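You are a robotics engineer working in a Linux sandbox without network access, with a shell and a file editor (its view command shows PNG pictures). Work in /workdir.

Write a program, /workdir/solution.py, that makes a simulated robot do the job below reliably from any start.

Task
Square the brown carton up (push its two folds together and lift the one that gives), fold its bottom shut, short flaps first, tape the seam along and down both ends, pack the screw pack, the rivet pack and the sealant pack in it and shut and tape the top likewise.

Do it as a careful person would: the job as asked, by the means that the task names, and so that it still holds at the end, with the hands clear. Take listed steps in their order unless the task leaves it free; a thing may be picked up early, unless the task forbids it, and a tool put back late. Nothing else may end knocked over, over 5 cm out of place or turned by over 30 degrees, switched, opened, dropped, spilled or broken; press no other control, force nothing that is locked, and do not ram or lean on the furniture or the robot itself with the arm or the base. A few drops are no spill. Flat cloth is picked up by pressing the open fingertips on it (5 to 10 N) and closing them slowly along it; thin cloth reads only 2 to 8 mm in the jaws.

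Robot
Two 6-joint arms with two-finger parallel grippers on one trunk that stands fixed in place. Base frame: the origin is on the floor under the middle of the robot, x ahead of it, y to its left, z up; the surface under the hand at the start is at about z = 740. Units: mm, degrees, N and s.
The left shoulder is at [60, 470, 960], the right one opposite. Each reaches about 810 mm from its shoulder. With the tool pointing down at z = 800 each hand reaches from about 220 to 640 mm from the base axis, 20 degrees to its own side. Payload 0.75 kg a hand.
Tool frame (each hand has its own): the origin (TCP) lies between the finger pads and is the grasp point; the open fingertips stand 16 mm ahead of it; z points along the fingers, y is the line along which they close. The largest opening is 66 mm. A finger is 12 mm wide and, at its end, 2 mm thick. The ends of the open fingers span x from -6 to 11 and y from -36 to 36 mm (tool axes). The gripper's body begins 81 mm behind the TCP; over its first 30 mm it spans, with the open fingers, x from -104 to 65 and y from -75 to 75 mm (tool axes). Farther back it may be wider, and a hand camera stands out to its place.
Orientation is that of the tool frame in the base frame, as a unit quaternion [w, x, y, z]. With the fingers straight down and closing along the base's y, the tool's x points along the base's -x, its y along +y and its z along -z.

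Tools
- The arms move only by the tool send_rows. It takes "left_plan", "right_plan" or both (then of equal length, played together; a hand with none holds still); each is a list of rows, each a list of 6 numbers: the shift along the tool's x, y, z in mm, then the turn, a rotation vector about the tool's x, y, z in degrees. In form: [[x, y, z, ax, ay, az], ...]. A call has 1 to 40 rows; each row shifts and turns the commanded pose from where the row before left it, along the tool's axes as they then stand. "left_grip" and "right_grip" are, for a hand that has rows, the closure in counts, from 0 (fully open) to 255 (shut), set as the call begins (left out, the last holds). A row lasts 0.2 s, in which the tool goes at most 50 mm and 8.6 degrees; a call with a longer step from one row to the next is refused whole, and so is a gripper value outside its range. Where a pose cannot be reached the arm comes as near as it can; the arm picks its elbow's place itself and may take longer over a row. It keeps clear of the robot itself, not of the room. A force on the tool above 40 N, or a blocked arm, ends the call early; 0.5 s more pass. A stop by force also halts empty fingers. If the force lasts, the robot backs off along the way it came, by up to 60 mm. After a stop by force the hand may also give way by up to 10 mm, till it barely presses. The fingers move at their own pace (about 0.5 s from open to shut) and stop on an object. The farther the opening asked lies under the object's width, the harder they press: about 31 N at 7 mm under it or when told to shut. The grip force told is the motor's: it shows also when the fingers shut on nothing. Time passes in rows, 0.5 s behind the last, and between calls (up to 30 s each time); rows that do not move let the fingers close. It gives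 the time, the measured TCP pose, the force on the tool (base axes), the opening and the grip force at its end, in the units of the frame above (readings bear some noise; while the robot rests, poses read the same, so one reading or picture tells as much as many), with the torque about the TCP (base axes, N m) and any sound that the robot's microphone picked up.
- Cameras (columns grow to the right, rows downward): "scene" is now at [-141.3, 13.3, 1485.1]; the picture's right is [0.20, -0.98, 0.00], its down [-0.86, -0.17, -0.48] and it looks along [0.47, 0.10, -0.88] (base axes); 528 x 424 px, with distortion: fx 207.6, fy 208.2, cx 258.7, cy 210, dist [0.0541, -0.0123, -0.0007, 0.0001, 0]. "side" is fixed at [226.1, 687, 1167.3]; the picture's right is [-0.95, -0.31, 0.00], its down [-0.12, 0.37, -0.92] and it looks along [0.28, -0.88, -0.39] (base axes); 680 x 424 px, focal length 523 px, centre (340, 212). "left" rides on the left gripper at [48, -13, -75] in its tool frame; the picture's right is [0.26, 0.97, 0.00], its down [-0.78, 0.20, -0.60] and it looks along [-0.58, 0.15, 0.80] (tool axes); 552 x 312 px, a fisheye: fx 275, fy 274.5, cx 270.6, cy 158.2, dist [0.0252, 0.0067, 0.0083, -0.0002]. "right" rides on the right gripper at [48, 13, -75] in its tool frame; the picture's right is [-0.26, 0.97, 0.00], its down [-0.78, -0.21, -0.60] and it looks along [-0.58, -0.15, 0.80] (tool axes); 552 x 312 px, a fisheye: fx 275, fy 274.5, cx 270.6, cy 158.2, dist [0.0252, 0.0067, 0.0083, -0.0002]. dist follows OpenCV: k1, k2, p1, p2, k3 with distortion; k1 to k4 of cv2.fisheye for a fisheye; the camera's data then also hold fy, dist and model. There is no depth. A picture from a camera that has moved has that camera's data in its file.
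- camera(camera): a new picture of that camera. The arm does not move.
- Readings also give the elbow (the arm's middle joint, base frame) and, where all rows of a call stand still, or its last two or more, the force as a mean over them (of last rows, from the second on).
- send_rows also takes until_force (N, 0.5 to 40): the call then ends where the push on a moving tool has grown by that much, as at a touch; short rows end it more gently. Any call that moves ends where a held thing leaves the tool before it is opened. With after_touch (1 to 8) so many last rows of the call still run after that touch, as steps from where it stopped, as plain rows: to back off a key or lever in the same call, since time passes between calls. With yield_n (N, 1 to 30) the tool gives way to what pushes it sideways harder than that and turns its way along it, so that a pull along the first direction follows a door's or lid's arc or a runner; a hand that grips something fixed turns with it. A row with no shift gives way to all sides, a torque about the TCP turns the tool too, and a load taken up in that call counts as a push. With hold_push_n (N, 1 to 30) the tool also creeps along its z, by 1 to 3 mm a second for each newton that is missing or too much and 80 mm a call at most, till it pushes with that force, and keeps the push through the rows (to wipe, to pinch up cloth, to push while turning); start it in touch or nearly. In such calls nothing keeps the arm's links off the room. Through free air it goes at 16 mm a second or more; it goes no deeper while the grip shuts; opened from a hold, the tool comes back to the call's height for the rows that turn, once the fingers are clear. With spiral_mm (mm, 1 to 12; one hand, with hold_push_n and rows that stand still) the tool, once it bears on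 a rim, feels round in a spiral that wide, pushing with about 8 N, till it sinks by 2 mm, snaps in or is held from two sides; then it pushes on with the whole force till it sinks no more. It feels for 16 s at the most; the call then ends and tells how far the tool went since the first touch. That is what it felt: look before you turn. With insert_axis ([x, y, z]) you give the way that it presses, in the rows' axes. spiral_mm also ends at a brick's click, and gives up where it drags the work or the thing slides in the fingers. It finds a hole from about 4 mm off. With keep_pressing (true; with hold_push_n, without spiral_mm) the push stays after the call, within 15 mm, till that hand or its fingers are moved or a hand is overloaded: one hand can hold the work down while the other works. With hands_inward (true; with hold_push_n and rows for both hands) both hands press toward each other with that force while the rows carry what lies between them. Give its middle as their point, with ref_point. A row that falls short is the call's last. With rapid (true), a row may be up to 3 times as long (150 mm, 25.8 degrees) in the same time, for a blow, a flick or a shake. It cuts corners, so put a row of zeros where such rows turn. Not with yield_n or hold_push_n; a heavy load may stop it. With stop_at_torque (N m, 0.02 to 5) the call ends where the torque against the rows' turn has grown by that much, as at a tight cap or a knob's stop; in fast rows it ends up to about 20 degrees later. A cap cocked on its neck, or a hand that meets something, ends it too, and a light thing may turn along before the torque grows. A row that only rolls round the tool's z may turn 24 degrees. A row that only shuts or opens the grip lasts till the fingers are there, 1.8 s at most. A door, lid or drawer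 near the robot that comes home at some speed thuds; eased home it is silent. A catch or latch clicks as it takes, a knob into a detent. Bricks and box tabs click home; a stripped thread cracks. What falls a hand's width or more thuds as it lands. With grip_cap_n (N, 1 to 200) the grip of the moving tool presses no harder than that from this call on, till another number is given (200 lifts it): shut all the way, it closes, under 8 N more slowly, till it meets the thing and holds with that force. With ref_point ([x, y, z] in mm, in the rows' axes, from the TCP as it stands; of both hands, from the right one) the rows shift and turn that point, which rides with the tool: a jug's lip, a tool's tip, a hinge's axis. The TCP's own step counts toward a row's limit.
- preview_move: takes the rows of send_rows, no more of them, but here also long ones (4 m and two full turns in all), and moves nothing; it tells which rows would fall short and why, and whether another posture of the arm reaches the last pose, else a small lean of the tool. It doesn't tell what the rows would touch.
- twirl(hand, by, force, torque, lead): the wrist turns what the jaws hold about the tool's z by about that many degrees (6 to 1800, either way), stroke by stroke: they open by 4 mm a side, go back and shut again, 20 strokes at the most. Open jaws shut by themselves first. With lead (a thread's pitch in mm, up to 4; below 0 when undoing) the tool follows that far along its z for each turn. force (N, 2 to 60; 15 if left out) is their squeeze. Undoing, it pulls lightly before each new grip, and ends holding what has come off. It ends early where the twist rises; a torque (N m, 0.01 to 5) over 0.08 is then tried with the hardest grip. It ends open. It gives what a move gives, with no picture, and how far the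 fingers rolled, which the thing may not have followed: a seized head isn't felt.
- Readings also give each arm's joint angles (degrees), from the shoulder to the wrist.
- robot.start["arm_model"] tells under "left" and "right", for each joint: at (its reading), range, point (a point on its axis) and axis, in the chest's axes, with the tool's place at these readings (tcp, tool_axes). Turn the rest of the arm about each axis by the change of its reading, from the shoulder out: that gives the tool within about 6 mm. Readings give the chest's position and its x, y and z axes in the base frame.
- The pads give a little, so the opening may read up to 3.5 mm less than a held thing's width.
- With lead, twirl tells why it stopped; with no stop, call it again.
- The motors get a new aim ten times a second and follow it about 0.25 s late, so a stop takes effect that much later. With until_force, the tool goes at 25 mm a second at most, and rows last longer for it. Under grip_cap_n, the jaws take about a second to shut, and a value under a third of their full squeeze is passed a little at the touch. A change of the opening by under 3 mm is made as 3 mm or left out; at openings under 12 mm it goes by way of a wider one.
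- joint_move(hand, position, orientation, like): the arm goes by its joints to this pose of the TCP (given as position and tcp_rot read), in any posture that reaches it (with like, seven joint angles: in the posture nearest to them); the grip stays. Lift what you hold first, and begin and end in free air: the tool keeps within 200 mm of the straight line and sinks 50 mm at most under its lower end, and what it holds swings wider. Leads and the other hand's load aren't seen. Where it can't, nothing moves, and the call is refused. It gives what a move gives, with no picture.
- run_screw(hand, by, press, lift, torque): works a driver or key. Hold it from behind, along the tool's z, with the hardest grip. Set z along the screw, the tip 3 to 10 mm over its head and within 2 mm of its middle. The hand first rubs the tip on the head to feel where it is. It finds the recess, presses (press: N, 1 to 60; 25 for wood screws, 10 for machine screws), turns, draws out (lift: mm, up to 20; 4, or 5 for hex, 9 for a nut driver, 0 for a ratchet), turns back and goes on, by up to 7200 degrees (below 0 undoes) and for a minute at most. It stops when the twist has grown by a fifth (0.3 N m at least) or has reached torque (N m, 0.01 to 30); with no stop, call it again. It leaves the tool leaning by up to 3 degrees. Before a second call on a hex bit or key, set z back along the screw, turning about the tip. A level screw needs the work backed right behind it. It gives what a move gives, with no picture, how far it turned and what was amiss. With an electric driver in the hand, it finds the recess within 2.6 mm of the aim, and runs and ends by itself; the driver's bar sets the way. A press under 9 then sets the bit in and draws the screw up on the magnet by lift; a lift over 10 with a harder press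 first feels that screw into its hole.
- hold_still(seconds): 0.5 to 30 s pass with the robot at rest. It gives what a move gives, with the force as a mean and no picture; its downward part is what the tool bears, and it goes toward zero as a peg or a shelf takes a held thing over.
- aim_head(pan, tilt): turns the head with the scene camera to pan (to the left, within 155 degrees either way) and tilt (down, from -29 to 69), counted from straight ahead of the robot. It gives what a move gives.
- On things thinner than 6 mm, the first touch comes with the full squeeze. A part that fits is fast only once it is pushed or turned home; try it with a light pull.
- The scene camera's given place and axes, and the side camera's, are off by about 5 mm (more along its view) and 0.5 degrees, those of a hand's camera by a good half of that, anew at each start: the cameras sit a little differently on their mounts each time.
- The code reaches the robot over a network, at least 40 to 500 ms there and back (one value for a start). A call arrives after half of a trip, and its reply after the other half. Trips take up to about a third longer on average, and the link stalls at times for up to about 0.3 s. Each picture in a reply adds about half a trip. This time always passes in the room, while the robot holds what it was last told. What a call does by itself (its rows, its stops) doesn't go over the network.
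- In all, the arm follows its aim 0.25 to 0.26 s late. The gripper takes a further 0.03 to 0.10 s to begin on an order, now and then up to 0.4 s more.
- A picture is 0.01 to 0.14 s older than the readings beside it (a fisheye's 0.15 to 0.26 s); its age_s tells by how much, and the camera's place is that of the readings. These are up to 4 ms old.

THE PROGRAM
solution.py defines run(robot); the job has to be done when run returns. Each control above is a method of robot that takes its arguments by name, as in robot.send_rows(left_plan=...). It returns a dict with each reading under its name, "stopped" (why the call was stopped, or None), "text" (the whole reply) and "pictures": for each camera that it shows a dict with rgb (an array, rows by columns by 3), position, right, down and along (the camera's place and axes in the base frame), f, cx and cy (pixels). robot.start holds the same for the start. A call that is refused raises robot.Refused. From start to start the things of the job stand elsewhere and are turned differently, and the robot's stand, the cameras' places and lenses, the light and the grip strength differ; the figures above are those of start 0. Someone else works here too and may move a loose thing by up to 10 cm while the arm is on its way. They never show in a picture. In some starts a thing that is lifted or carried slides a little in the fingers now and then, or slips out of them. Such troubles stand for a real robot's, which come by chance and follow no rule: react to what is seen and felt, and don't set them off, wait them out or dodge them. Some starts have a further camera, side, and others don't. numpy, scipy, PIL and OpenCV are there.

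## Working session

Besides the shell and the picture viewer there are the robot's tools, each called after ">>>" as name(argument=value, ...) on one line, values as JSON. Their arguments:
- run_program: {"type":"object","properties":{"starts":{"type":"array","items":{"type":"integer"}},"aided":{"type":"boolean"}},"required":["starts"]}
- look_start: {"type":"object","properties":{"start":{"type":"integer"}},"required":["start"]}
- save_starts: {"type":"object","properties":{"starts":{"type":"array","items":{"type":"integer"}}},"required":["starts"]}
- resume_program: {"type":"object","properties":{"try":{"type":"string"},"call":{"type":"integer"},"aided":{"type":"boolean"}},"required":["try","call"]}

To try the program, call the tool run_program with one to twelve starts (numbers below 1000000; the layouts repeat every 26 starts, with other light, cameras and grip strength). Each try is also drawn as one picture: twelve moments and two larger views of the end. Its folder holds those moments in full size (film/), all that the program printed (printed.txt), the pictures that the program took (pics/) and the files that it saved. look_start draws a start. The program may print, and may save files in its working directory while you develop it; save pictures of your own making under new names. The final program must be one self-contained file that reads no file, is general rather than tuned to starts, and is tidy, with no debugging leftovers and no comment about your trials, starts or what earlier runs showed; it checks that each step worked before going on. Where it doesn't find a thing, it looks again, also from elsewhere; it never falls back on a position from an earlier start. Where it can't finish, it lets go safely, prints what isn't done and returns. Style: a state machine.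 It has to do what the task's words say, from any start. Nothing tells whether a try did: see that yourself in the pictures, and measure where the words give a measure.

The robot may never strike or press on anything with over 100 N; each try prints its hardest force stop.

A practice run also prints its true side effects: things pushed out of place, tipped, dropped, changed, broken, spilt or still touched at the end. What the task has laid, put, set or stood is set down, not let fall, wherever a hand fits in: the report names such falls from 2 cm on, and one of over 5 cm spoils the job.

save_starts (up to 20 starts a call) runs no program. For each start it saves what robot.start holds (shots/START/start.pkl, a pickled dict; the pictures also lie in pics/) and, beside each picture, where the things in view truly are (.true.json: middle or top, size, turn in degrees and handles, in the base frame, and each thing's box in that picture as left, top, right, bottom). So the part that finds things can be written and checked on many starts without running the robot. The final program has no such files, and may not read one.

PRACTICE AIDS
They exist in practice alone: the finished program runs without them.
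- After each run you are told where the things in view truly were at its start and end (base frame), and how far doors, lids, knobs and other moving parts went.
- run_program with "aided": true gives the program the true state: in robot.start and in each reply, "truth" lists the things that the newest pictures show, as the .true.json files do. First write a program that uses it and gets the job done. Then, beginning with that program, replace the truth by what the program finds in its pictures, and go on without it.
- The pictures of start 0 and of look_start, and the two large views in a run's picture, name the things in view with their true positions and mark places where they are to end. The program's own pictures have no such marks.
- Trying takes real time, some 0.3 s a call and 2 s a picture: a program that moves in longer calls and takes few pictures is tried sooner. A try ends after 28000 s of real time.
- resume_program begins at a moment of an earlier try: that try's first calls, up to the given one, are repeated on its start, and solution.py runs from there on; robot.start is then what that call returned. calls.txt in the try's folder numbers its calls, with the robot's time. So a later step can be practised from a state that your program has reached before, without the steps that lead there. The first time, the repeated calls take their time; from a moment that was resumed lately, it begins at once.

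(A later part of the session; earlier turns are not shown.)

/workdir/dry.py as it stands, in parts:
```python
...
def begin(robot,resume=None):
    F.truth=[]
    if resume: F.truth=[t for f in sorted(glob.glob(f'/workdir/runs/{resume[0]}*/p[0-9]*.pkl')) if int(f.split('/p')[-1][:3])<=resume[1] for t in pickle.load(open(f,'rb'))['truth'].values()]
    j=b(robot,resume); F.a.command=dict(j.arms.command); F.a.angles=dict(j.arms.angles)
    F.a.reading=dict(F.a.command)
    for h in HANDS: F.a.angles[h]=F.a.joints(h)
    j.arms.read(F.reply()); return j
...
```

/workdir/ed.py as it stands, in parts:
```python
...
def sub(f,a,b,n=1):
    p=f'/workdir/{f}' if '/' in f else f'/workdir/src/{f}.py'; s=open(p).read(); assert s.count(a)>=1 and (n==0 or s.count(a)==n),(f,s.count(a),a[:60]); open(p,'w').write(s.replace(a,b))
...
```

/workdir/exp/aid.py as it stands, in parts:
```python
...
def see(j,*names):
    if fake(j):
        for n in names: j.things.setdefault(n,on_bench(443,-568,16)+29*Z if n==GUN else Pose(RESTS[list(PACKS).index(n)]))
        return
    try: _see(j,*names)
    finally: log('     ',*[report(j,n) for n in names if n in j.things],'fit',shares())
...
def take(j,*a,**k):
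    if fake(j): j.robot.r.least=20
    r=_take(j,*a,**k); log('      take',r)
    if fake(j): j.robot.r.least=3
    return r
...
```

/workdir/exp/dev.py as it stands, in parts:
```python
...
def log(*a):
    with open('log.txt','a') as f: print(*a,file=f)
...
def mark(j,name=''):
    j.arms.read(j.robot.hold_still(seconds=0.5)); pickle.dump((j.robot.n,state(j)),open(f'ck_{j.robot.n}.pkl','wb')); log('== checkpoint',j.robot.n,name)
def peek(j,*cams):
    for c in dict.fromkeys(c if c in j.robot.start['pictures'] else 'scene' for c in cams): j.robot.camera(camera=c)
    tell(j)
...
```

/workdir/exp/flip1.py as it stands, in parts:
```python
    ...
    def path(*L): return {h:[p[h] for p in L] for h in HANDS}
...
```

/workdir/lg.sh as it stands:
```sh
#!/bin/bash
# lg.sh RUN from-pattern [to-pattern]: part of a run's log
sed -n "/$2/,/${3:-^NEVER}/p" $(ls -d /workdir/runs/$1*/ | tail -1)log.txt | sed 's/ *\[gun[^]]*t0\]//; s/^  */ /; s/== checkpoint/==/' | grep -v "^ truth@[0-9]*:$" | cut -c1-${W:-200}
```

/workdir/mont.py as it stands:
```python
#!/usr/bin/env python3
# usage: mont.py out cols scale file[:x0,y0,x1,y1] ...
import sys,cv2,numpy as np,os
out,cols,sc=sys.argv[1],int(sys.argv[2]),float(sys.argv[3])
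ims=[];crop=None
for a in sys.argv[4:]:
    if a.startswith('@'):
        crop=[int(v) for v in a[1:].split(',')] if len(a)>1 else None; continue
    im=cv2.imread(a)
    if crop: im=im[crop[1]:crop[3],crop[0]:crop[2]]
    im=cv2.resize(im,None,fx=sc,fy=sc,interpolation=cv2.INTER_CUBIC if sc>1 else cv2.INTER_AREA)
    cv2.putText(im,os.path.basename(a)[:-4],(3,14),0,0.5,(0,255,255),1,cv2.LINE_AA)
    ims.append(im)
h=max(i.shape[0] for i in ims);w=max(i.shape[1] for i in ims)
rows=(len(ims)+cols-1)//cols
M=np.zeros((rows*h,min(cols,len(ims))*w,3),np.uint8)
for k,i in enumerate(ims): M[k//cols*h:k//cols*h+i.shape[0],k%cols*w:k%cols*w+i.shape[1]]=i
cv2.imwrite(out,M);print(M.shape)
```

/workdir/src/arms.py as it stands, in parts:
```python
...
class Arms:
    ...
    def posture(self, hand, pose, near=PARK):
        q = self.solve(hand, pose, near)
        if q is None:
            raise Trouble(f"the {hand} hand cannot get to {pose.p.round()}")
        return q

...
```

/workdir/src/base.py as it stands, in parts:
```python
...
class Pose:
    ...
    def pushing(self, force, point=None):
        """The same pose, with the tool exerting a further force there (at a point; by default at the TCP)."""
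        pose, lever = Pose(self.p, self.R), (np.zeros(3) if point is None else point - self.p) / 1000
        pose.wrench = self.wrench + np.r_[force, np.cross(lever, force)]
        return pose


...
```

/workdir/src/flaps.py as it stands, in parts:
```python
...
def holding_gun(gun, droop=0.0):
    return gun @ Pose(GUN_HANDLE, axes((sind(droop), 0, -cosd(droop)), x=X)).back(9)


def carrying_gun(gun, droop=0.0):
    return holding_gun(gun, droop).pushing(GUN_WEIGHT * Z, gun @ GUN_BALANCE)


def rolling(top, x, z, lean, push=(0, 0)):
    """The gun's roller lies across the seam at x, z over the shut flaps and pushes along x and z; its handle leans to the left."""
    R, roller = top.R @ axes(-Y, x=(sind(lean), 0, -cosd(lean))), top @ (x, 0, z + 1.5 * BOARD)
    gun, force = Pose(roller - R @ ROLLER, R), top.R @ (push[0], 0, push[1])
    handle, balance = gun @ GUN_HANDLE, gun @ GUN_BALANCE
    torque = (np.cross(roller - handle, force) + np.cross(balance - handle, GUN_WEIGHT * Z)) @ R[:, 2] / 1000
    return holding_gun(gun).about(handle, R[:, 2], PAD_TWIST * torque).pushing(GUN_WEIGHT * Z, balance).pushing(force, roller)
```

```bash
cd /workdir && ./lg.sh 070_start34 "-- fold_long"; ls runs/070_start34* | tail -50 | tr '\n' ' '
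```

```text
-- fold_long
 truth@174: [carton 338 -184 876 y-75 t90] lbf=49 lw=92 rbf=43 rw=92
 carton [419 -157] y-73 c90 moved [0 0 0] fit 0.95 err [-1 2 2 -2]
#175 t362 L[300 -47 977] e[3 1 0] a0 F[-3 5 1] w40 R[545 -271 977] e[1 -1 4] a0 F[4 0 2] w40
#176 t365 L[316 -96 936] e[4 2 0] a0 F[1 0 6] w40 R[530 -222 937] e[1 -2 5] a0 F[1 0 6] w40
 truth@177: [carton 338 -188 876 y-74 t90] lbf=106 lw=92 rbf=93 rw=92
#178 t370 L[321 -95 947] e[2 1 6] a1 F[-6 9 8] w15 R[523 -220 942] e[0 1 4] a0 F[5 1 8] w15
 truth@179: Kbf=28 [carton 338 -187 876 y-75 t90] fbf=30 lbf=97 lw=92 rbf=94 rw=92
#180 t372 L[329 -95 947] e[5 -1 11] a2 F[-3 2 12] w3 R[519 -223 939] e[-1 -1 6] a2 F[3 2 16] w5
 truth@181: Kbf=43 [carton 339 -188 877 y-75 t90] fbf=45 lbf=90 lw=92 rbf=89 rw=92
#182 t374 R[521 -223 944] e[-1 -2 2] a0 F[-7 -1 -3] w5
#183 t376 R[523 -222 946] e[1 -1 4] a0 F[-4 0 -2] w16
#184 t378 R[512 -294 988] e[1 -2 1] a0 F[6 0 -1] w16
 truth@185: Kbf=20 [carton 337 -189 878 y-76 t90] fbf=49 lbf=88 lw=92 rbf=89 rw=92
#186 t381 R[536 -220 998] e[2 -2 -6] a0 F[10 2 1] w0
#187 t385 L[319 -96 950] e[3 1 8] a1 F[3 -2 10] w2 R[475 -238 944] e[-2 -2 0] a1 F[3 1 12] w0
 truth@188: Kbf=90 [carton 335 -188 876 y-77 t90] fbf=21 lbf=90 lw=90 rbf=90 rw=90
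#189 t387 L[322 -95 949] e[2 1 3] a1 F[-3 4 0] w2
#190 t389 L[321 -96 950] e[1 0 4] a0 F[-3 4 1] w16
#191 t391 L[329 -23 983] e[-2 1 -7] a1 F[4 -5 -1] w16
 truth@192: Kbf=90 [carton 335 -188 876 y-77 t90] fbf=27 lbf=90 lw=90 rbf=90 rw=90
#193 t394 L[341 -85 1007] e[3 6 -1] a1 F[-4 8 -2] w66
#194 t398 L[394 -72 952] e[-1 1 5] a1 F[-2 4 22] w66
 truth@195: Kbf=90 [carton 335 -188 876 y-77 t90] fbf=90 lbf=90 lw=90 rbf=90 rw=90
#196 t403 R[372 -472 1178] e[-2 -2 3] a0 F[4 1 3] w0
 truth@197: Kbf=90 [carton 337 -187 876 y-77 t90] fbf=90 lbf=90 lw=90 rbf=90
 carton [422 -164] y-76 c90 moved [7 0 -3] fit 0.86 err [-2 4 1 0]
== 198 after fold_long
-- fetch_gun
 tap [413 -573 769 0] err [7 2 1] fit 0.97
#200 t412 R[371 -593 1028] e[1 -2 2] a0 F[0 -1 2] w66
#201 t415 R[406 -591 851] e[1 -1 5] a1 F[0 -1 1] w66
 close  tap [413 -571 769 0] err [7 4 1] moved [0 2] fit 0.62
#204 t418 R[371 -590 821] e[1 -1 0] a0 F[5 -2 -3] w44
 close  tap [413 -569 769 -1] err [7 6 0] moved [0 2] fit 0.56
#207 t421 R[371 -590 811] e[1 -2 3] a1 F[0 0 2] w44
#208 t423 R[368 -587 777] e[-2 2 -1] a0 F[2 -1 2] w44
#209 t424 R[368 -587 776] e[-2 2 -2] a0 F[1 -2 5] w22
#210 t427 R[367 -590 1021] e[-3 -1 -5] a1 F[1 0 -8] w22
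 take True
#211 t434 R[492 -510 1029] e[0 -2 -4] a1 F[6 0 -3] w22
#212 t437 R[487 -506 934] e[-5 3 -10] a2 F[-1 1 -1] w22
#213 t441 R[489 -508 933] e[0 0 -4] a2 F[0 -1 5] w22
#214 t443 R[492 -508 1080] e[3 1 3] a1 F[1 -2 -8] w22
 truth@215: Kbf=90 [carton 338 -187 876 y-77 t90] fbf=90 lbf=90 lw=90 [gun 483 -527 1037 y169 t75] rbf=90
== 216 after fetch_gun
-- tape
#217 t448 R[489 -458 1008] e[2 -2 5] a0 F[-1 -1 -1] w22
#218 t451 R[482 -433 1004] e[1 -6 1] a1 F[7 -8 -8] w23
#219 t454 R[482 -428 1054] e[2 -1 6] a0 F[3 -6 -9] w25
 truth@220: Kbf=90 [carton 338 -187 876 y-77 t90] fbf=90 lbf=90 lw=90 [gun 474 -420 1008 y126 t80] rbf=90
#221 t462 R[447 -300 1132] e[-1 0 6] a1 F[-3 -2 1] w22
#222 t467 R[423 -201 1133] e[-1 1 5] a1 F[-2 -2 5] w22
 truth@223: Kbf=90 [carton 338 -187 876 y-77 t90] fbf=90 lbf=90 lw=90 [gun 425 -224 1087 y-136 t79] rbf=90
#224 t471 L[461 -43 974] e[2 2 2] a1 F[-9 7 1] w30
#225 t473 L[460 -44 950] e[0 1 6] a1 F[3 -2 19] w30
#226 t477 R[381 -33 1130] e[0 -5 5] a1 F[-1 -5 0] w22
#227 t481 R[371 12 1124] e[1 -3 4] a1 F[-1 -7 -5] w22
#228 t485 R[353 61 1086] e[-5 -1 11] a1 F[-2 2 -3] w24
#229 t488 R[354 80 1048] e[-1 2 26] a3 F[-2 1 4] w24
 truth@230: Kbf=90 [carton 337 -193 876 y-77 t90] fbf=53 lbf=90 lw=92 [gun 359 31 1027 y-97 t83] rbf=90
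#231 t490 R[350 90 1032] e[-1 -2 10] a1 F[-3 -9 -3] w24
#232 t498 L[375 470 1174] e[1 0 -1] a1 F[0 0 -3] w30
#233 t500 R[351 87 1075] e[0 -2 11] a1 F[-2 -9 -4] w23
#234 t505 R[453 -317 1199] e[1 -3 6] a1 F[4 4 -1] w22
== 235 after tape
-- return_gun
#236 t510 R[497 -540 1088] e[0 0 0] a0 F[-6 0 -7] w22 right hand out of reach, : row 17 (row 17: the arm can't take that pose from this posture; short by 6.0 mm and 5.0 degrees)
File "/workdir/src/job.py", line 251, in return_gun File "/workdir/src/arms.py", line 141, in go
!! dev.Trouble: an arm was stopped on its way
 truth@237: Kbf=53 [carton 338 -192 876 y-77 t90] fbf=53 [gun 480 -521 1041 y118 t63] rbf=89
p148_side.png p150_side.pkl p150_side.png p152_scene.pkl p152_scene.png p157_side.pkl p157_side.png p159_scene.pkl p159_scene.png p168_side.pkl p168_side.png p170_scene.pkl p170_scene.png p174_scene.pkl p174_scene.png p177_side.pkl p177_side.png p179_side.pkl p179_side.png p181_side.pkl p181_side.png p185_side.pkl p185_side.png p188_side.pkl p188_side.png p192_side.pkl p192_side.png p195_side.pkl p195_side.png p197_scene.pkl p197_scene.png p199_scene.pkl p199_scene.png p203_right.pkl p203_right.png p206_right.pkl p206_right.png p215_side.pkl p215_side.png p220_side.pkl p220_side.png p223_side.pkl p223_side.png p230_side.pkl p230_side.png p237_scene.pkl p237_scene.png pics printed.txt solution.py 
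```

```bash
cd /workdir && d=$(ls -d runs/070_start34*) && ./mont.py v/a.png 2 1.0 $d/p215_side.png $d/p220_side.png $d/p223_side.png $d/p230_side.png; ./lg.sh 064 "-- fetch_gun" "after tape" | head -50
```

```text
(848, 1360, 3)
-- fetch_gun
 tap [441 -570 769 17] err [-2 -2 1] fit 1.0
#176 t352 R[405 -599 1025] e[0 1 -1] a1 F[-1 0 1] w66
#177 t355 R[406 -599 836] e[0 1 0] a1 F[0 -1 1] w66
 close  tap [442 -567 769 17] err [-1 1 1] moved [0 3] fit 0.59
#179 t357 R[405 -595 822] e[0 1 1] a1 F[0 -1 2] w44
#180 t358 R[406 -597 808] e[0 0 0] a0 F[1 -1 3] w44
#181 t359 R[407 -596 779] e[1 1 1] a0 F[0 0 2] w44
#182 t360 R[406 -595 777] e[0 1 -1] a0 F[1 -2 5] w22
#183 t364 R[404 -596 1022] e[-2 0 -4] a1 F[1 -1 -6] w22
 take True
#184 t370 R[489 -509 1028] e[-3 0 -6] a1 F[6 -1 -3] w22
#185 t373 R[491 -508 943] e[-1 1 -1] a0 F[-1 -1 8] w22
#186 t376 R[488 -506 933] e[-2 3 -4] a2 F[1 0 5] w22
#187 t378 R[488 -505 1079] e[-1 3 2] a1 F[2 0 -8] w22
 truth@188: Kbf=90 [carton 319 -179 876 y-79 t90] fbf=90 lbf=90 lw=90 [gun 500 -521 1037 y39 t92] rbf=90 rw=90
== 189 after fetch_gun
-- tape
#190 t382 R[451 -458 1005] e[0 0 2] a0 F[0 -1 0] w22
 truth@191: Kbf=90 [carton 320 -179 876 y-79 t90] fbf=90 lbf=90 lw=90 [gun 462 -445 961 y99 t91] rbf=90 rw=90
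#192 t385 R[446 -428 1004] e[0 0 1] a0 F[6 -6 -8] w25 heard: rip
 truth@193: Kbf=90 [carton 320 -179 876 y-79 t90] fbf=90 lbf=90 lw=90 [gun 456 -415 958 y99 t91] rbf=90 rw=90
#194 t388 R[444 -425 1053] e[-2 3 4] a1 F[2 -4 -10] w27 heard: rip
 truth@195: Kbf=90 [carton 320 -179 876 y-79 t90] fbf=90 lbf=90 lw=90 [gun 454 -412 1006 y98 t92] rbf=90 rw=90
#196 t396 R[418 -299 1132] e[-3 1 7] a1 F[0 -2 5] w22 heard: rip
 truth@197: Kbf=90 [carton 320 -179 876 y-79 t90] fbf=90 lbf=90 lw=90 [gun 434 -315 1084 y-37 t92] rbf=90 rw=90
#198 t401 R[398 -198 1132] e[-4 3 4] a1 F[-1 0 7] w23 heard: rip, rip, rip
 truth@199: Kbf=90 [carton 319 -179 876 y-79 t90] fbf=90 lbf=90 lw=90 [gun 413 -216 1085 y-72 t90] rbf=90 rw=90
#200 t404 L[445 -46 971] e[-1 -1 -1] a0 F[-10 7 0] w30
#201 t406 L[445 -47 942] e[-1 -2 -2] a1 F[3 -2 16] w30
#202 t410 R[368 -26 1127] e[1 -1 1] a3 F[-2 -5 4] w22 heard: rip, rip
 truth@203: Kbf=90 [carton 322 -179 876 y-79 t90] fbf=90 lbf=90 lw=90 [gun 385 -58 1090 y-80 t90] rbf=90 rw=90
#204 t414 R[355 21 1106] e[-4 2 -13] a1 F[-2 -7 -4] w22 heard: rip
 truth@205: Kbf=90 [carton 322 -179 876 y-79 t90] fbf=90 lbf=90 lw=90 [gun 372 -13 1072 y-83 t88] rbf=90 rw=90
#206 t418 R[346 69 1069] e[-4 3 -7] a2 F[-2 -1 -3] w26 heard: rip
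 truth@207: Kbf=90 [carton 322 -179 876 y-79 t90] fbf=90 lbf=90 lw=90 [gun 365 25 1044 y-81 t89] rbf=90 rw=90
#208 t421 R[348 81 1015] e[2 -1 -6] a2 F[-2 -4 -2] w26 heard: rip
 truth@209: Kbf=90 [carton 322 -179 876 y-79 t90] fbf=90 lbf=90 lw=90 [gun 368 35 993 y-81 t90] rbf=90 rw=90
#210 t423 R[345 96 1016] e[1 0 -6] a2 F[-2 -9 -4] w26
 truth@211: Kbf=90 [carton 322 -179 876 y-79 t90] fbf=90 lbf=90 lw=90 [gun 364 55 986 y-80 t90] rbf=90 rw=90
#212 t430 L[371 473 1174] e[-3 3 -1] a1 F[0 0 -4] w30
#213 t432 R[344 93 1058] e[0 -1 -7] a2 F[-2 -10 -4] w25 heard: snap
 truth@214: Kbf=90 [carton 322 -179 876 y-79 t90] fbf=90 lbf=90 lw=90 [gun 361 65 1013 y-82 t89] rbf=90 rw=90
#215 t438 R[419 -313 1195] e[-4 1 2] a1 F[4 3 -2] w22
 truth@216: Kbf=90 [carton 322 -179 876 y-79 t90] fbf=90 lbf=90 lw=90 [gun 433 -328 1141 y-174 t89] rbf=90 rw=90
== 217 after tape
-- fetch_gun
 tap [453 -566 769 17] err [-1 -1 1] fit 0.97
#331 t690 R[420 -596 1025] e[3 -1 -1] a1 F[1 1 2] w65
#332 t693 R[419 -595 837] e[2 0 1] a1 F[0 0 2] w65
```

View /workdir/v/a.png

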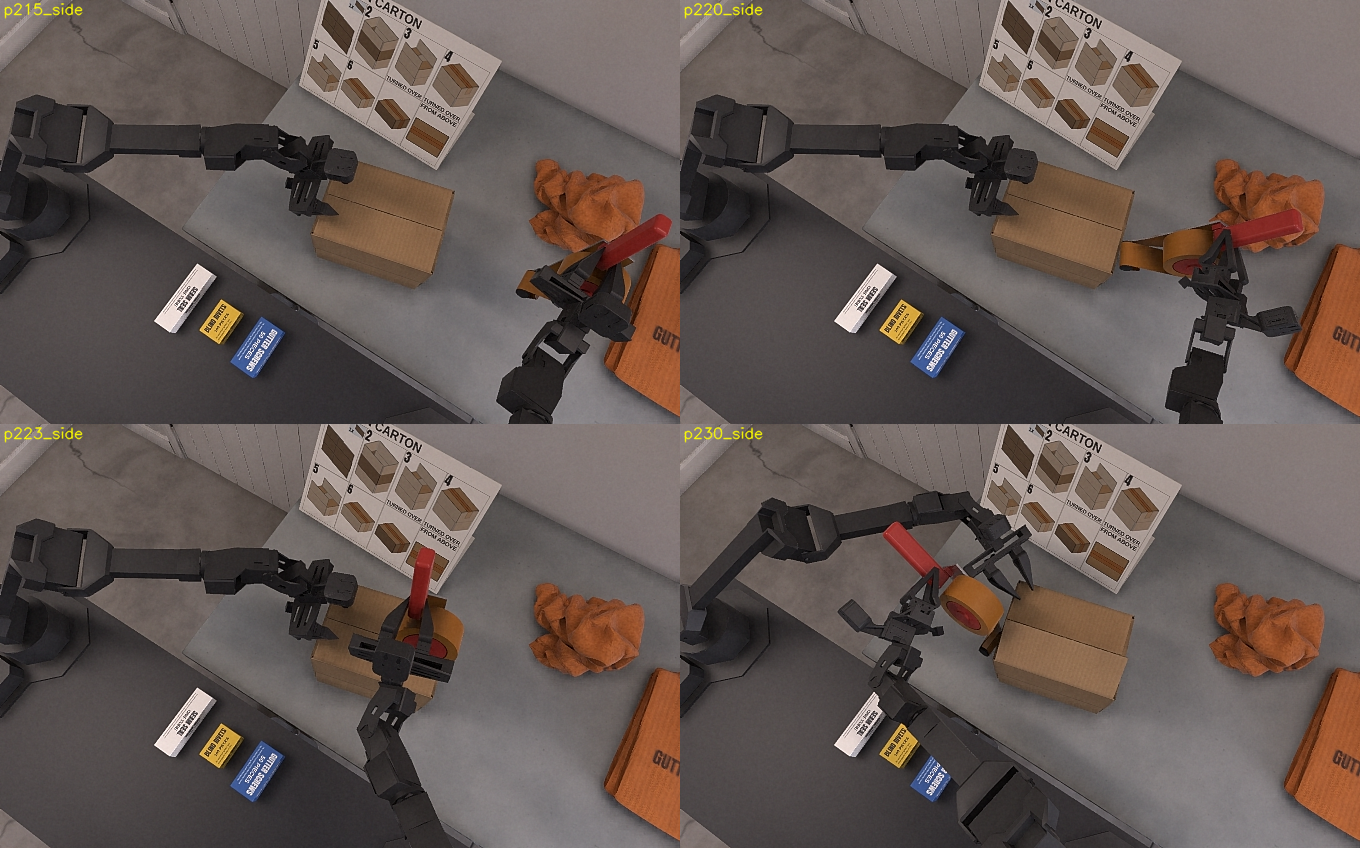

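```bash
cd /workdir && cp -r src src_bak9 && cat > solution.py <<'E'
import sys; sys.path.insert(0,'/workdir/exp')
from aid import *
def shot(j):
    j.robot.hold_still(seconds=0.5); peek(j,'right','left','scene'); log(j.robot.seen.get('red tape gun'))
def run(robot):
    j=begin(robot,('070_start34',198)); arms=j.arms
    j.see(GUN); j.take(GUN, "right", holding_gun(Pose()), 250, 44); shot(j)
    arms.go(25, 6, right=arms.posture("right", holding_gun(GUN_STAND + 90 * Z, 48), LEVEL)); shot(j)
    arms.go(10, right=[carrying_gun(GUN_STAND + 10 * Z, 33), holding_gun(GUN_STAND, 33).pushing(-5 * Z)]); shot(j)
    for d in (20,10,0,-8,0):
        arms.go(swing=4, right=holding_gun(GUN_STAND, d).pushing(-5 * Z)); shot(j)
    arms.go(right=carrying_gun(GUN_STAND + 140 * Z)); shot(j)
    top=j.carton.top(); wall=END + BOARD / 2 + ROLLER_RADIUS
    arms.go(25,4,right=rolling(top,wall + 60, 20, -30)); shot(j); mark(j)
E
```

```text
(no output)
```

```bash
cd /workdir && ls -d runs/070* runs/069*
```

```text
runs/069_start26
runs/070_start28
runs/070_start31
runs/070_start34
runs/070_start35
```

>>> resume_program(try="070_start34", call=198, aided=true)

```text
start 34: the program ran to its end; ended at 468 s after 42 calls; force stops 0; side effects: parcel back bottom is still touched; parcel front bottom is still touched; parcel gun is still touched; parcel screws is still touched; parcel rivets is still touched; parcel sealant is still touched; picture: runs/071_start34/film.png
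truly, at the start (base frame, mm): brown carton middle [357.0, -176.0, 742.0], turned -82.0 degrees; screw pack middle [309.0, 74.0, 760.0], turned 51.0 degrees; brown carton inside top [313.0, -182.0, 828.0], turned -82.0 degrees; rivet pack middle [396.0, 177.0, 758.0], turned -101.0 degrees; sealant pack middle [517.0, 76.0, 757.0], turned 70.0 degrees; brown carton back top flap middle [474.0, -331.0, 752.0], turned to 0.0 degrees (shut 90.0, open 0.0); brown carton back wall middle [381.0, -344.0, 752.0], turned to 178.0 degrees (shut 90.0, open 0.0); brown carton back bottom flap middle [288.0, -358.0, 752.0], turned to 0.0 degrees (shut 90.0, open 0.0); brown carton front top flap middle [450.0, -163.0, 742.0], turned to 0.0 degrees (shut 90.0, open 0.0); brown carton left top flap middle [441.0, -128.0, 749.0], turned to 0.0 degrees (shut 90.0, open 0.0); brown carton left wall middle [352.0, -141.0, 749.0], turned to 2.0 degrees (shut 90.0, open 0.0); brown carton front bottom flap middle [264.0, -189.0, 742.0], turned to 0.0 degrees (shut 90.0, open 0.0); red tape gun middle [409.0, -575.0, 769.0], turned -1.0 degrees; brown carton left bottom flap middle [263.0, -154.0, 749.0], turned to 0.0 degrees (shut 90.0, open 0.0); orange crew t-shirt middle [733.0, -553.0, 784.0], its own corners (two of the hem, then the upper outer ends) [[827.0, -545.0, 743.0], [723.0, -572.0, 742.0], [814.0, -424.0, 752.0], [802.0, -612.0, 741.0]], the middle of its top edge [623.0, -521.0, 744.0], 12% lying open; carton leaflet middle [752.0, 0.0, 873.0], turned -93.0 degrees
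truly, at the end (base frame, mm): brown carton middle [338.0, -187.0, 876.0], turned -77.0 degrees; screw pack middle [81.0, -93.0, 853.0], turned 89.0 degrees; brown carton inside top [422.0, -167.0, 921.0], turned -77.0 degrees; rivet pack middle [81.0, -5.0, 851.0], turned -91.0 degrees; sealant pack middle [80.0, 84.0, 850.0], turned 89.0 degrees; brown carton left bottom flap middle [405.0, -90.0, 923.0], turned to 90.0 degrees (shut 90.0, open 0.0); red tape gun middle [481.0, -473.0, 1054.0], turned 138.0 degrees; brown carton left wall middle [394.0, -48.0, 876.0], turned to 90.5 degrees (shut 90.0, open 0.0); brown carton front bottom flap middle [380.0, -177.0, 927.0], turned to 90.3 degrees (shut 90.0, open 0.0); brown carton back bottom flap middle [465.0, -156.0, 927.0], turned to 90.3 degrees (shut 90.0, open 0.0); brown carton back wall middle [507.0, -146.0, 876.0], turned to 89.5 degrees (shut 90.0, open 0.0); brown carton left top flap middle [394.0, -48.0, 787.0], turned to -0.5 degrees (shut 90.0, open 0.0); brown carton right bottom flap middle [440.0, -243.0, 923.0], turned to 90.0 degrees (shut 90.0, open 0.0); brown carton front top flap middle [338.0, -187.0, 783.0], turned to -0.7 degrees (shut 90.0, open 0.0); brown carton back top flap middle [506.0, -146.0, 783.0], turned to 1.4 degrees (shut 90.0, open 0.0); carton leaflet middle [752.0, 0.0, 873.0], turned -93.0 degrees
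truly, parts that move: brown carton back top flap turns from 90 (shut) to 0 (open) degrees: 0 at the start, -0.8 to 2.2 on the way, 1.4 at the end; brown carton back wall turns from 90 (shut) to 0 (open) degrees: 178 at the start, 48.7 to 178 on the way, 89.5 at the end; brown carton back bottom flap turns from 90 (shut) to 0 (open) degrees: 0 at the start, -8.8 to 90.3 on the way, 90.3 at the end; brown carton front top flap turns from 90 (shut) to 0 (open) degrees: 0 at the start, -2.4 to 1.8 on the way, -0.7 at the end; brown carton left top flap turns from 90 (shut) to 0 (open) degrees: 0 at the start, -0.5 to 0 on the way, -0.5 at the end; brown carton left wall turns from 90 (shut) to 0 (open) degrees: 2 at the start, 2 to 131.3 on the way, 90.5 at the end; brown carton front bottom flap turns from 90 (shut) to 0 (open) degrees: 0 at the start, -0.3 to 90.3 on the way, 90.3 at the end; brown carton left bottom flap turns from 90 (shut) to 0 (open) degrees: 0 at the start, 0 to 106.4 on the way, 90 at the end
```

```bash
cd /workdir && d=runs/071_start34; grep -v "truth@" $d/log.txt | cut -c1-260 | tail -22 ; ./mont.py v/a.png 3 0.8 $(ls $d/p*_right.png | tail -10 | sed -n '1,2p;4,7p;9,10p') $(ls $d/p*_left.png | tail -1)
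```

```text
#210 t427 R[367 -589 1021] e[-3 0 -5] a1 F[1 0 -7] w22
      take True
{'name': 'red tape gun', 'centre': [408.0, -576.0, 1014.0], 'size': [307.0, 125.0, 58.0], 'yaw': -1.0, 'tilt': 2, 'foot_top_z': [979.0, 1049.0], 'handles': [[314.0, -591.0, 1018.0]]}
#213 t436 R[493 -510 1030] e[1 -2 -3] a1 F[6 -1 -3] w22
{'name': 'red tape gun', 'centre': [459.0, -528.0, 994.0], 'size': [307.0, 125.0, 58.0], 'yaw': 174.0, 'tilt': 43, 'foot_top_z': [866.0, 1121.0], 'handles': [[528.0, -518.0, 1058.0]]}
#216 t441 R[485 -507 931] e[-5 1 -11] a2 F[0 0 -1] w22
{'name': 'red tape gun', 'centre': [462.0, -526.0, 888.0], 'size': [307.0, 125.0, 58.0], 'yaw': 173.0, 'tilt': 57, 'foot_top_z': [743.0, 1034.0], 'handles': [[514.0, -515.0, 967.0]]}
#219 t444 R[486 -507 934] e[-4 1 -6] a2 F[1 0 3] w22
{'name': 'red tape gun', 'centre': [472.0, -527.0, 889.0], 'size': [307.0, 125.0, 58.0], 'yaw': 172.0, 'tilt': 70, 'foot_top_z': [733.0, 1044.0], 'handles': [[505.0, -514.0, 977.0]]}
#222 t447 R[487 -509 934] e[-2 0 -4] a1 F[1 -1 4] w22
{'name': 'red tape gun', 'centre': [476.0, -528.0, 889.0], 'size': [307.0, 125.0, 58.0], 'yaw': 168.0, 'tilt': 73, 'foot_top_z': [733.0, 1046.0], 'handles': [[505.0, -516.0, 979.0]]}
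#225 t451 R[487 -508 934] e[-2 1 -3] a1 F[0 0 4] w22
{'name': 'red tape gun', 'centre': [478.0, -527.0, 890.0], 'size': [307.0, 125.0, 58.0], 'yaw': 169.0, 'tilt': 74, 'foot_top_z': [733.0, 1047.0], 'handles': [[505.0, -515.0, 980.0]]}
#228 t454 R[488 -508 934] e[-1 1 -2] a1 F[-4 0 5] w22
{'name': 'red tape gun', 'centre': [481.0, -527.0, 891.0], 'size': [307.0, 125.0, 58.0], 'yaw': 168.0, 'tilt': 76, 'foot_top_z': [734.0, 1049.0], 'handles': [[505.0, -515.0, 982.0]]}
#231 t457 R[487 -508 928] e[-2 0 -9] a2 F[3 -1 -8] w22
{'name': 'red tape gun', 'centre': [473.0, -527.0, 886.0], 'size': [307.0, 125.0, 58.0], 'yaw': 170.0, 'tilt': 67, 'foot_top_z': [732.0, 1041.0], 'handles': [[510.0, -516.0, 973.0]]}
#234 t460 R[490 -507 1078] e[1 1 1] a1 F[1 1 -8] w22
{'name': 'red tape gun', 'centre': [478.0, -527.0, 1038.0], 'size': [307.0, 125.0, 58.0], 'yaw': 172.0, 'tilt': 69, 'foot_top_z': [883.0, 1193.0], 'handles': [[513.0, -514.0, 1126.0]]}
#237 t465 R[492 -475 1097] e[0 -2 5] a1 F[-5 2 -4] w22
{'name': 'red tape gun', 'centre': [481.0, -473.0, 1054.0], 'size': [307.0, 125.0, 58.0], 'yaw': 138.0, 'tilt': 73, 'foot_top_z': [890.0, 1218.0], 'handles': [[520.0, -496.0, 1138.0]]}
== checkpoint 240 
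(250, 884, 3)ls: cannot access 'runs/071_start34/p*_left.png': No such file or directory
```

View /workdir/v/a.png

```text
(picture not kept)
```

```bash
cd /workdir && python3 - <<'E'
from ed import *
sub('exp/dev.py',"c if c in j.robot.start['pictures'] else 'scene' for c in cams","c if c!='side' or c in j.robot.start['pictures'] else 'scene' for c in cams")
E
cat ed.py | head -20; cat > solution.py <<'E'
import sys; sys.path.insert(0,'/workdir/exp')
from aid import *
def shot(j):
    j.robot.hold_still(seconds=0.5); peek(j,'right','scene'); t=j.robot.seen.get('red tape gun'); log(t['centre'],t['tilt'])
def run(robot):
    j=begin(robot,('070_start34',198)); arms=j.arms
    j.see(GUN); j.take(GUN, "right", holding_gun(Pose()), 250, 44); shot(j)
    arms.go(25, 6, right=arms.posture("right", holding_gun(GUN_STAND + 90 * Z, 2), LEVEL)); shot(j)
    arms.go(10, right=[carrying_gun(GUN_STAND + 10 * Z, 2), holding_gun(GUN_STAND, 2).pushing(-5 * Z)]); shot(j)
    for d in (-10,10,20,30,40,50,25,0):
        arms.go(swing=4, right=holding_gun(GUN_STAND, d).pushing(-6 * Z)); shot(j)
    arms.go(right=carrying_gun(GUN_STAND + 140 * Z)); shot(j)
    top=j.carton.top(); wall=END + BOARD / 2 + ROLLER_RADIUS
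    arms.go(25,4,right=rolling(top,wall + 60, 20, -30)); shot(j); peek(j,'left'); mark(j)
E
```

```text
# small helpers for editing the sources
import re
def sub(f,a,b,n=1):
    p=f'/workdir/{f}' if '/' in f else f'/workdir/src/{f}.py'; s=open(p).read(); assert s.count(a)>=1 and (n==0 or s.count(a)==n),(f,s.count(a),a[:60]); open(p,'w').write(s.replace(a,b))
def put(f,name,text):
    "replaces a function or method (with what follows it up to the next def on its level) by text"
    p=f'/workdir/src/{f}.py'; s=open(p).read(); m=re.search(rf'^( *)def {name}\(',s,re.M); ind=len(m.group(1))
    e=re.compile(rf'\n+(?= {{0,{ind}}}\S)|\n*\Z').search(s,m.end())
    open(p,'w').write(s[:m.start()]+text.strip('\n')+s[e.start():] if text.strip() else s[:m.start()].rstrip('\n')+s[e.start():])
```

>>> resume_program(try="070_start34", call=198, aided=true)

```text
start 34: the program ran to its end; ended at 487 s after 65 calls; force stops 0; side effects: parcel back bottom is still touched; parcel front bottom is still touched; parcel gun is still touched; parcel screws is still touched; parcel rivets is still touched; parcel sealant is still touched; picture: runs/072_start34/film.png
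truly, at the start (base frame, mm): brown carton middle [357.0, -176.0, 742.0], turned -82.0 degrees; screw pack middle [309.0, 74.0, 760.0], turned 51.0 degrees; brown carton inside top [313.0, -182.0, 828.0], turned -82.0 degrees; rivet pack middle [396.0, 177.0, 758.0], turned -101.0 degrees; sealant pack middle [517.0, 76.0, 757.0], turned 70.0 degrees; brown carton back top flap middle [474.0, -331.0, 752.0], turned to 0.0 degrees (shut 90.0, open 0.0); brown carton back wall middle [381.0, -344.0, 752.0], turned to 178.0 degrees (shut 90.0, open 0.0); brown carton back bottom flap middle [288.0, -358.0, 752.0], turned to 0.0 degrees (shut 90.0, open 0.0); brown carton front top flap middle [450.0, -163.0, 742.0], turned to 0.0 degrees (shut 90.0, open 0.0); brown carton left top flap middle [441.0, -128.0, 749.0], turned to 0.0 degrees (shut 90.0, open 0.0); brown carton left wall middle [352.0, -141.0, 749.0], turned to 2.0 degrees (shut 90.0, open 0.0); brown carton front bottom flap middle [264.0, -189.0, 742.0], turned to 0.0 degrees (shut 90.0, open 0.0); red tape gun middle [409.0, -575.0, 769.0], turned -1.0 degrees; brown carton left bottom flap middle [263.0, -154.0, 749.0], turned to 0.0 degrees (shut 90.0, open 0.0); orange crew t-shirt middle [733.0, -553.0, 784.0], its own corners (two of the hem, then the upper outer ends) [[827.0, -545.0, 743.0], [723.0, -572.0, 742.0], [814.0, -424.0, 752.0], [802.0, -612.0, 741.0]], the middle of its top edge [623.0, -521.0, 744.0], 12% lying open; carton leaflet middle [752.0, 0.0, 873.0], turned -93.0 degrees
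truly, at the end (base frame, mm): brown carton middle [338.0, -187.0, 876.0], turned -77.0 degrees; screw pack middle [81.0, -93.0, 853.0], turned 89.0 degrees; brown carton inside top [423.0, -167.0, 921.0], turned -77.0 degrees; rivet pack middle [81.0, -5.0, 851.0], turned -91.0 degrees; sealant pack middle [80.0, 84.0, 850.0], turned 89.0 degrees; brown carton left bottom flap middle [405.0, -90.0, 923.0], turned to 90.0 degrees (shut 90.0, open 0.0); red tape gun middle [483.0, -474.0, 1055.0], turned 132.0 degrees; brown carton left wall middle [395.0, -48.0, 876.0], turned to 90.5 degrees (shut 90.0, open 0.0); brown carton front bottom flap middle [380.0, -177.0, 927.0], turned to 90.3 degrees (shut 90.0, open 0.0); brown carton back bottom flap middle [465.0, -156.0, 927.0], turned to 90.3 degrees (shut 90.0, open 0.0); brown carton back wall middle [507.0, -146.0, 876.0], turned to 89.5 degrees (shut 90.0, open 0.0); brown carton left top flap middle [394.0, -48.0, 787.0], turned to -0.5 degrees (shut 90.0, open 0.0); brown carton right bottom flap middle [440.0, -243.0, 923.0], turned to 90.0 degrees (shut 90.0, open 0.0); brown carton front top flap middle [338.0, -187.0, 783.0], turned to -0.7 degrees (shut 90.0, open 0.0); carton leaflet middle [752.0, 0.0, 873.0], turned -93.0 degrees; orange crew t-shirt middle [733.0, -553.0, 784.0], its own corners (two of the hem, then the upper outer ends) [[827.0, -545.0, 743.0], [723.0, -572.0, 742.0], [814.0, -424.0, 752.0], [802.0, -612.0, 741.0]], the middle of its top edge [623.0, -521.0, 744.0], 12% lying open
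truly, parts that move: brown carton back top flap turns from 90 (shut) to 0 (open) degrees: 0 at the start, 0 to 0 on the way, 0 at the end; brown carton back wall turns from 90 (shut) to 0 (open) degrees: 178 at the start, 89.5 to 178 on the way, 89.5 at the end; brown carton back bottom flap turns from 90 (shut) to 0 (open) degrees: 0 at the start, 0 to 90.3 on the way, 90.3 at the end; brown carton front top flap turns from 90 (shut) to 0 (open) degrees: 0 at the start, -0.7 to 0 on the way, -0.7 at the end; brown carton left top flap turns from 90 (shut) to 0 (open) degrees: 0 at the start, -0.5 to 0 on the way, -0.5 at the end; brown carton left wall turns from 90 (shut) to 0 (open) degrees: 2 at the start, 2 to 90.5 on the way, 90.5 at the end; brown carton front bottom flap turns from 90 (shut) to 0 (open) degrees: 0 at the start, 0 to 90.3 on the way, 90.3 at the end; brown carton left bottom flap turns from 90 (shut) to 0 (open) degrees: 0 at the start, 0 to 90 on the way, 90 at the end
```

```bash
cd /workdir && d=runs/072_start34; grep -v "truth@" $d/log.txt | cut -c1-100 | tail -28 | paste - - ; ./mont.py v/a.png 3 0.8 $(ls $d/p*_right.png | tail -13 | sed -n '1p;4,5p;7,9p;11p;13p') $(ls $d/p*_left.png | tail -1)
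```

```text
#210 t427 R[367 -589 1021] e[-3 -1 -5] a1 F[1 0 -7] w22	      take True
[407.0, -575.0, 1013.0] 3	#214 t437 R[489 -510 1026] e[0 -2 -1] a1 F[1 -1 -1] w22
[491.0, -531.0, 981.0] 90	#218 t442 R[487 -509 938] e[-2 -1 0] a0 F[0 0 6] w22
[490.0, -531.0, 893.0] 90	#222 t446 R[488 -507 935] e[-1 1 0] a1 F[-3 1 7] w22
[491.0, -529.0, 893.0] 91	#226 t450 R[485 -508 931] e[-4 0 -8] a1 F[0 0 -3] w22
[472.0, -527.0, 888.0] 70	#230 t454 R[484 -507 926] e[-6 1 -14] a3 F[0 0 -9] w22
[463.0, -526.0, 887.0] 59	#234 t457 R[483 -509 927] e[-7 -1 -14] a2 F[0 -2 -9] w22
[455.0, -527.0, 890.0] 49	#238 t461 R[484 -508 929] e[-7 0 -14] a2 F[-1 -2 -8] w22
[451.0, -526.0, 897.0] 39	#242 t465 R[486 -508 935] e[-7 0 -9] a2 F[-5 0 -4] w22
[448.0, -526.0, 907.0] 30	#246 t469 R[485 -508 927] e[-5 1 -14] a3 F[0 -1 -1] w22
[461.0, -526.0, 887.0] 55	#250 t474 R[487 -507 931] e[-2 1 -6] a2 F[0 -1 4] w22
[476.0, -526.0, 889.0] 72	#254 t478 R[488 -509 1076] e[-1 -1 -1] a0 F[0 2 -9] w22
[479.0, -529.0, 1036.0] 73	#258 t483 R[492 -476 1097] e[0 -2 5] a1 F[-4 2 -4] w22
[483.0, -474.0, 1054.0] 76	== checkpoint 263 
(750, 1326, 3)
```

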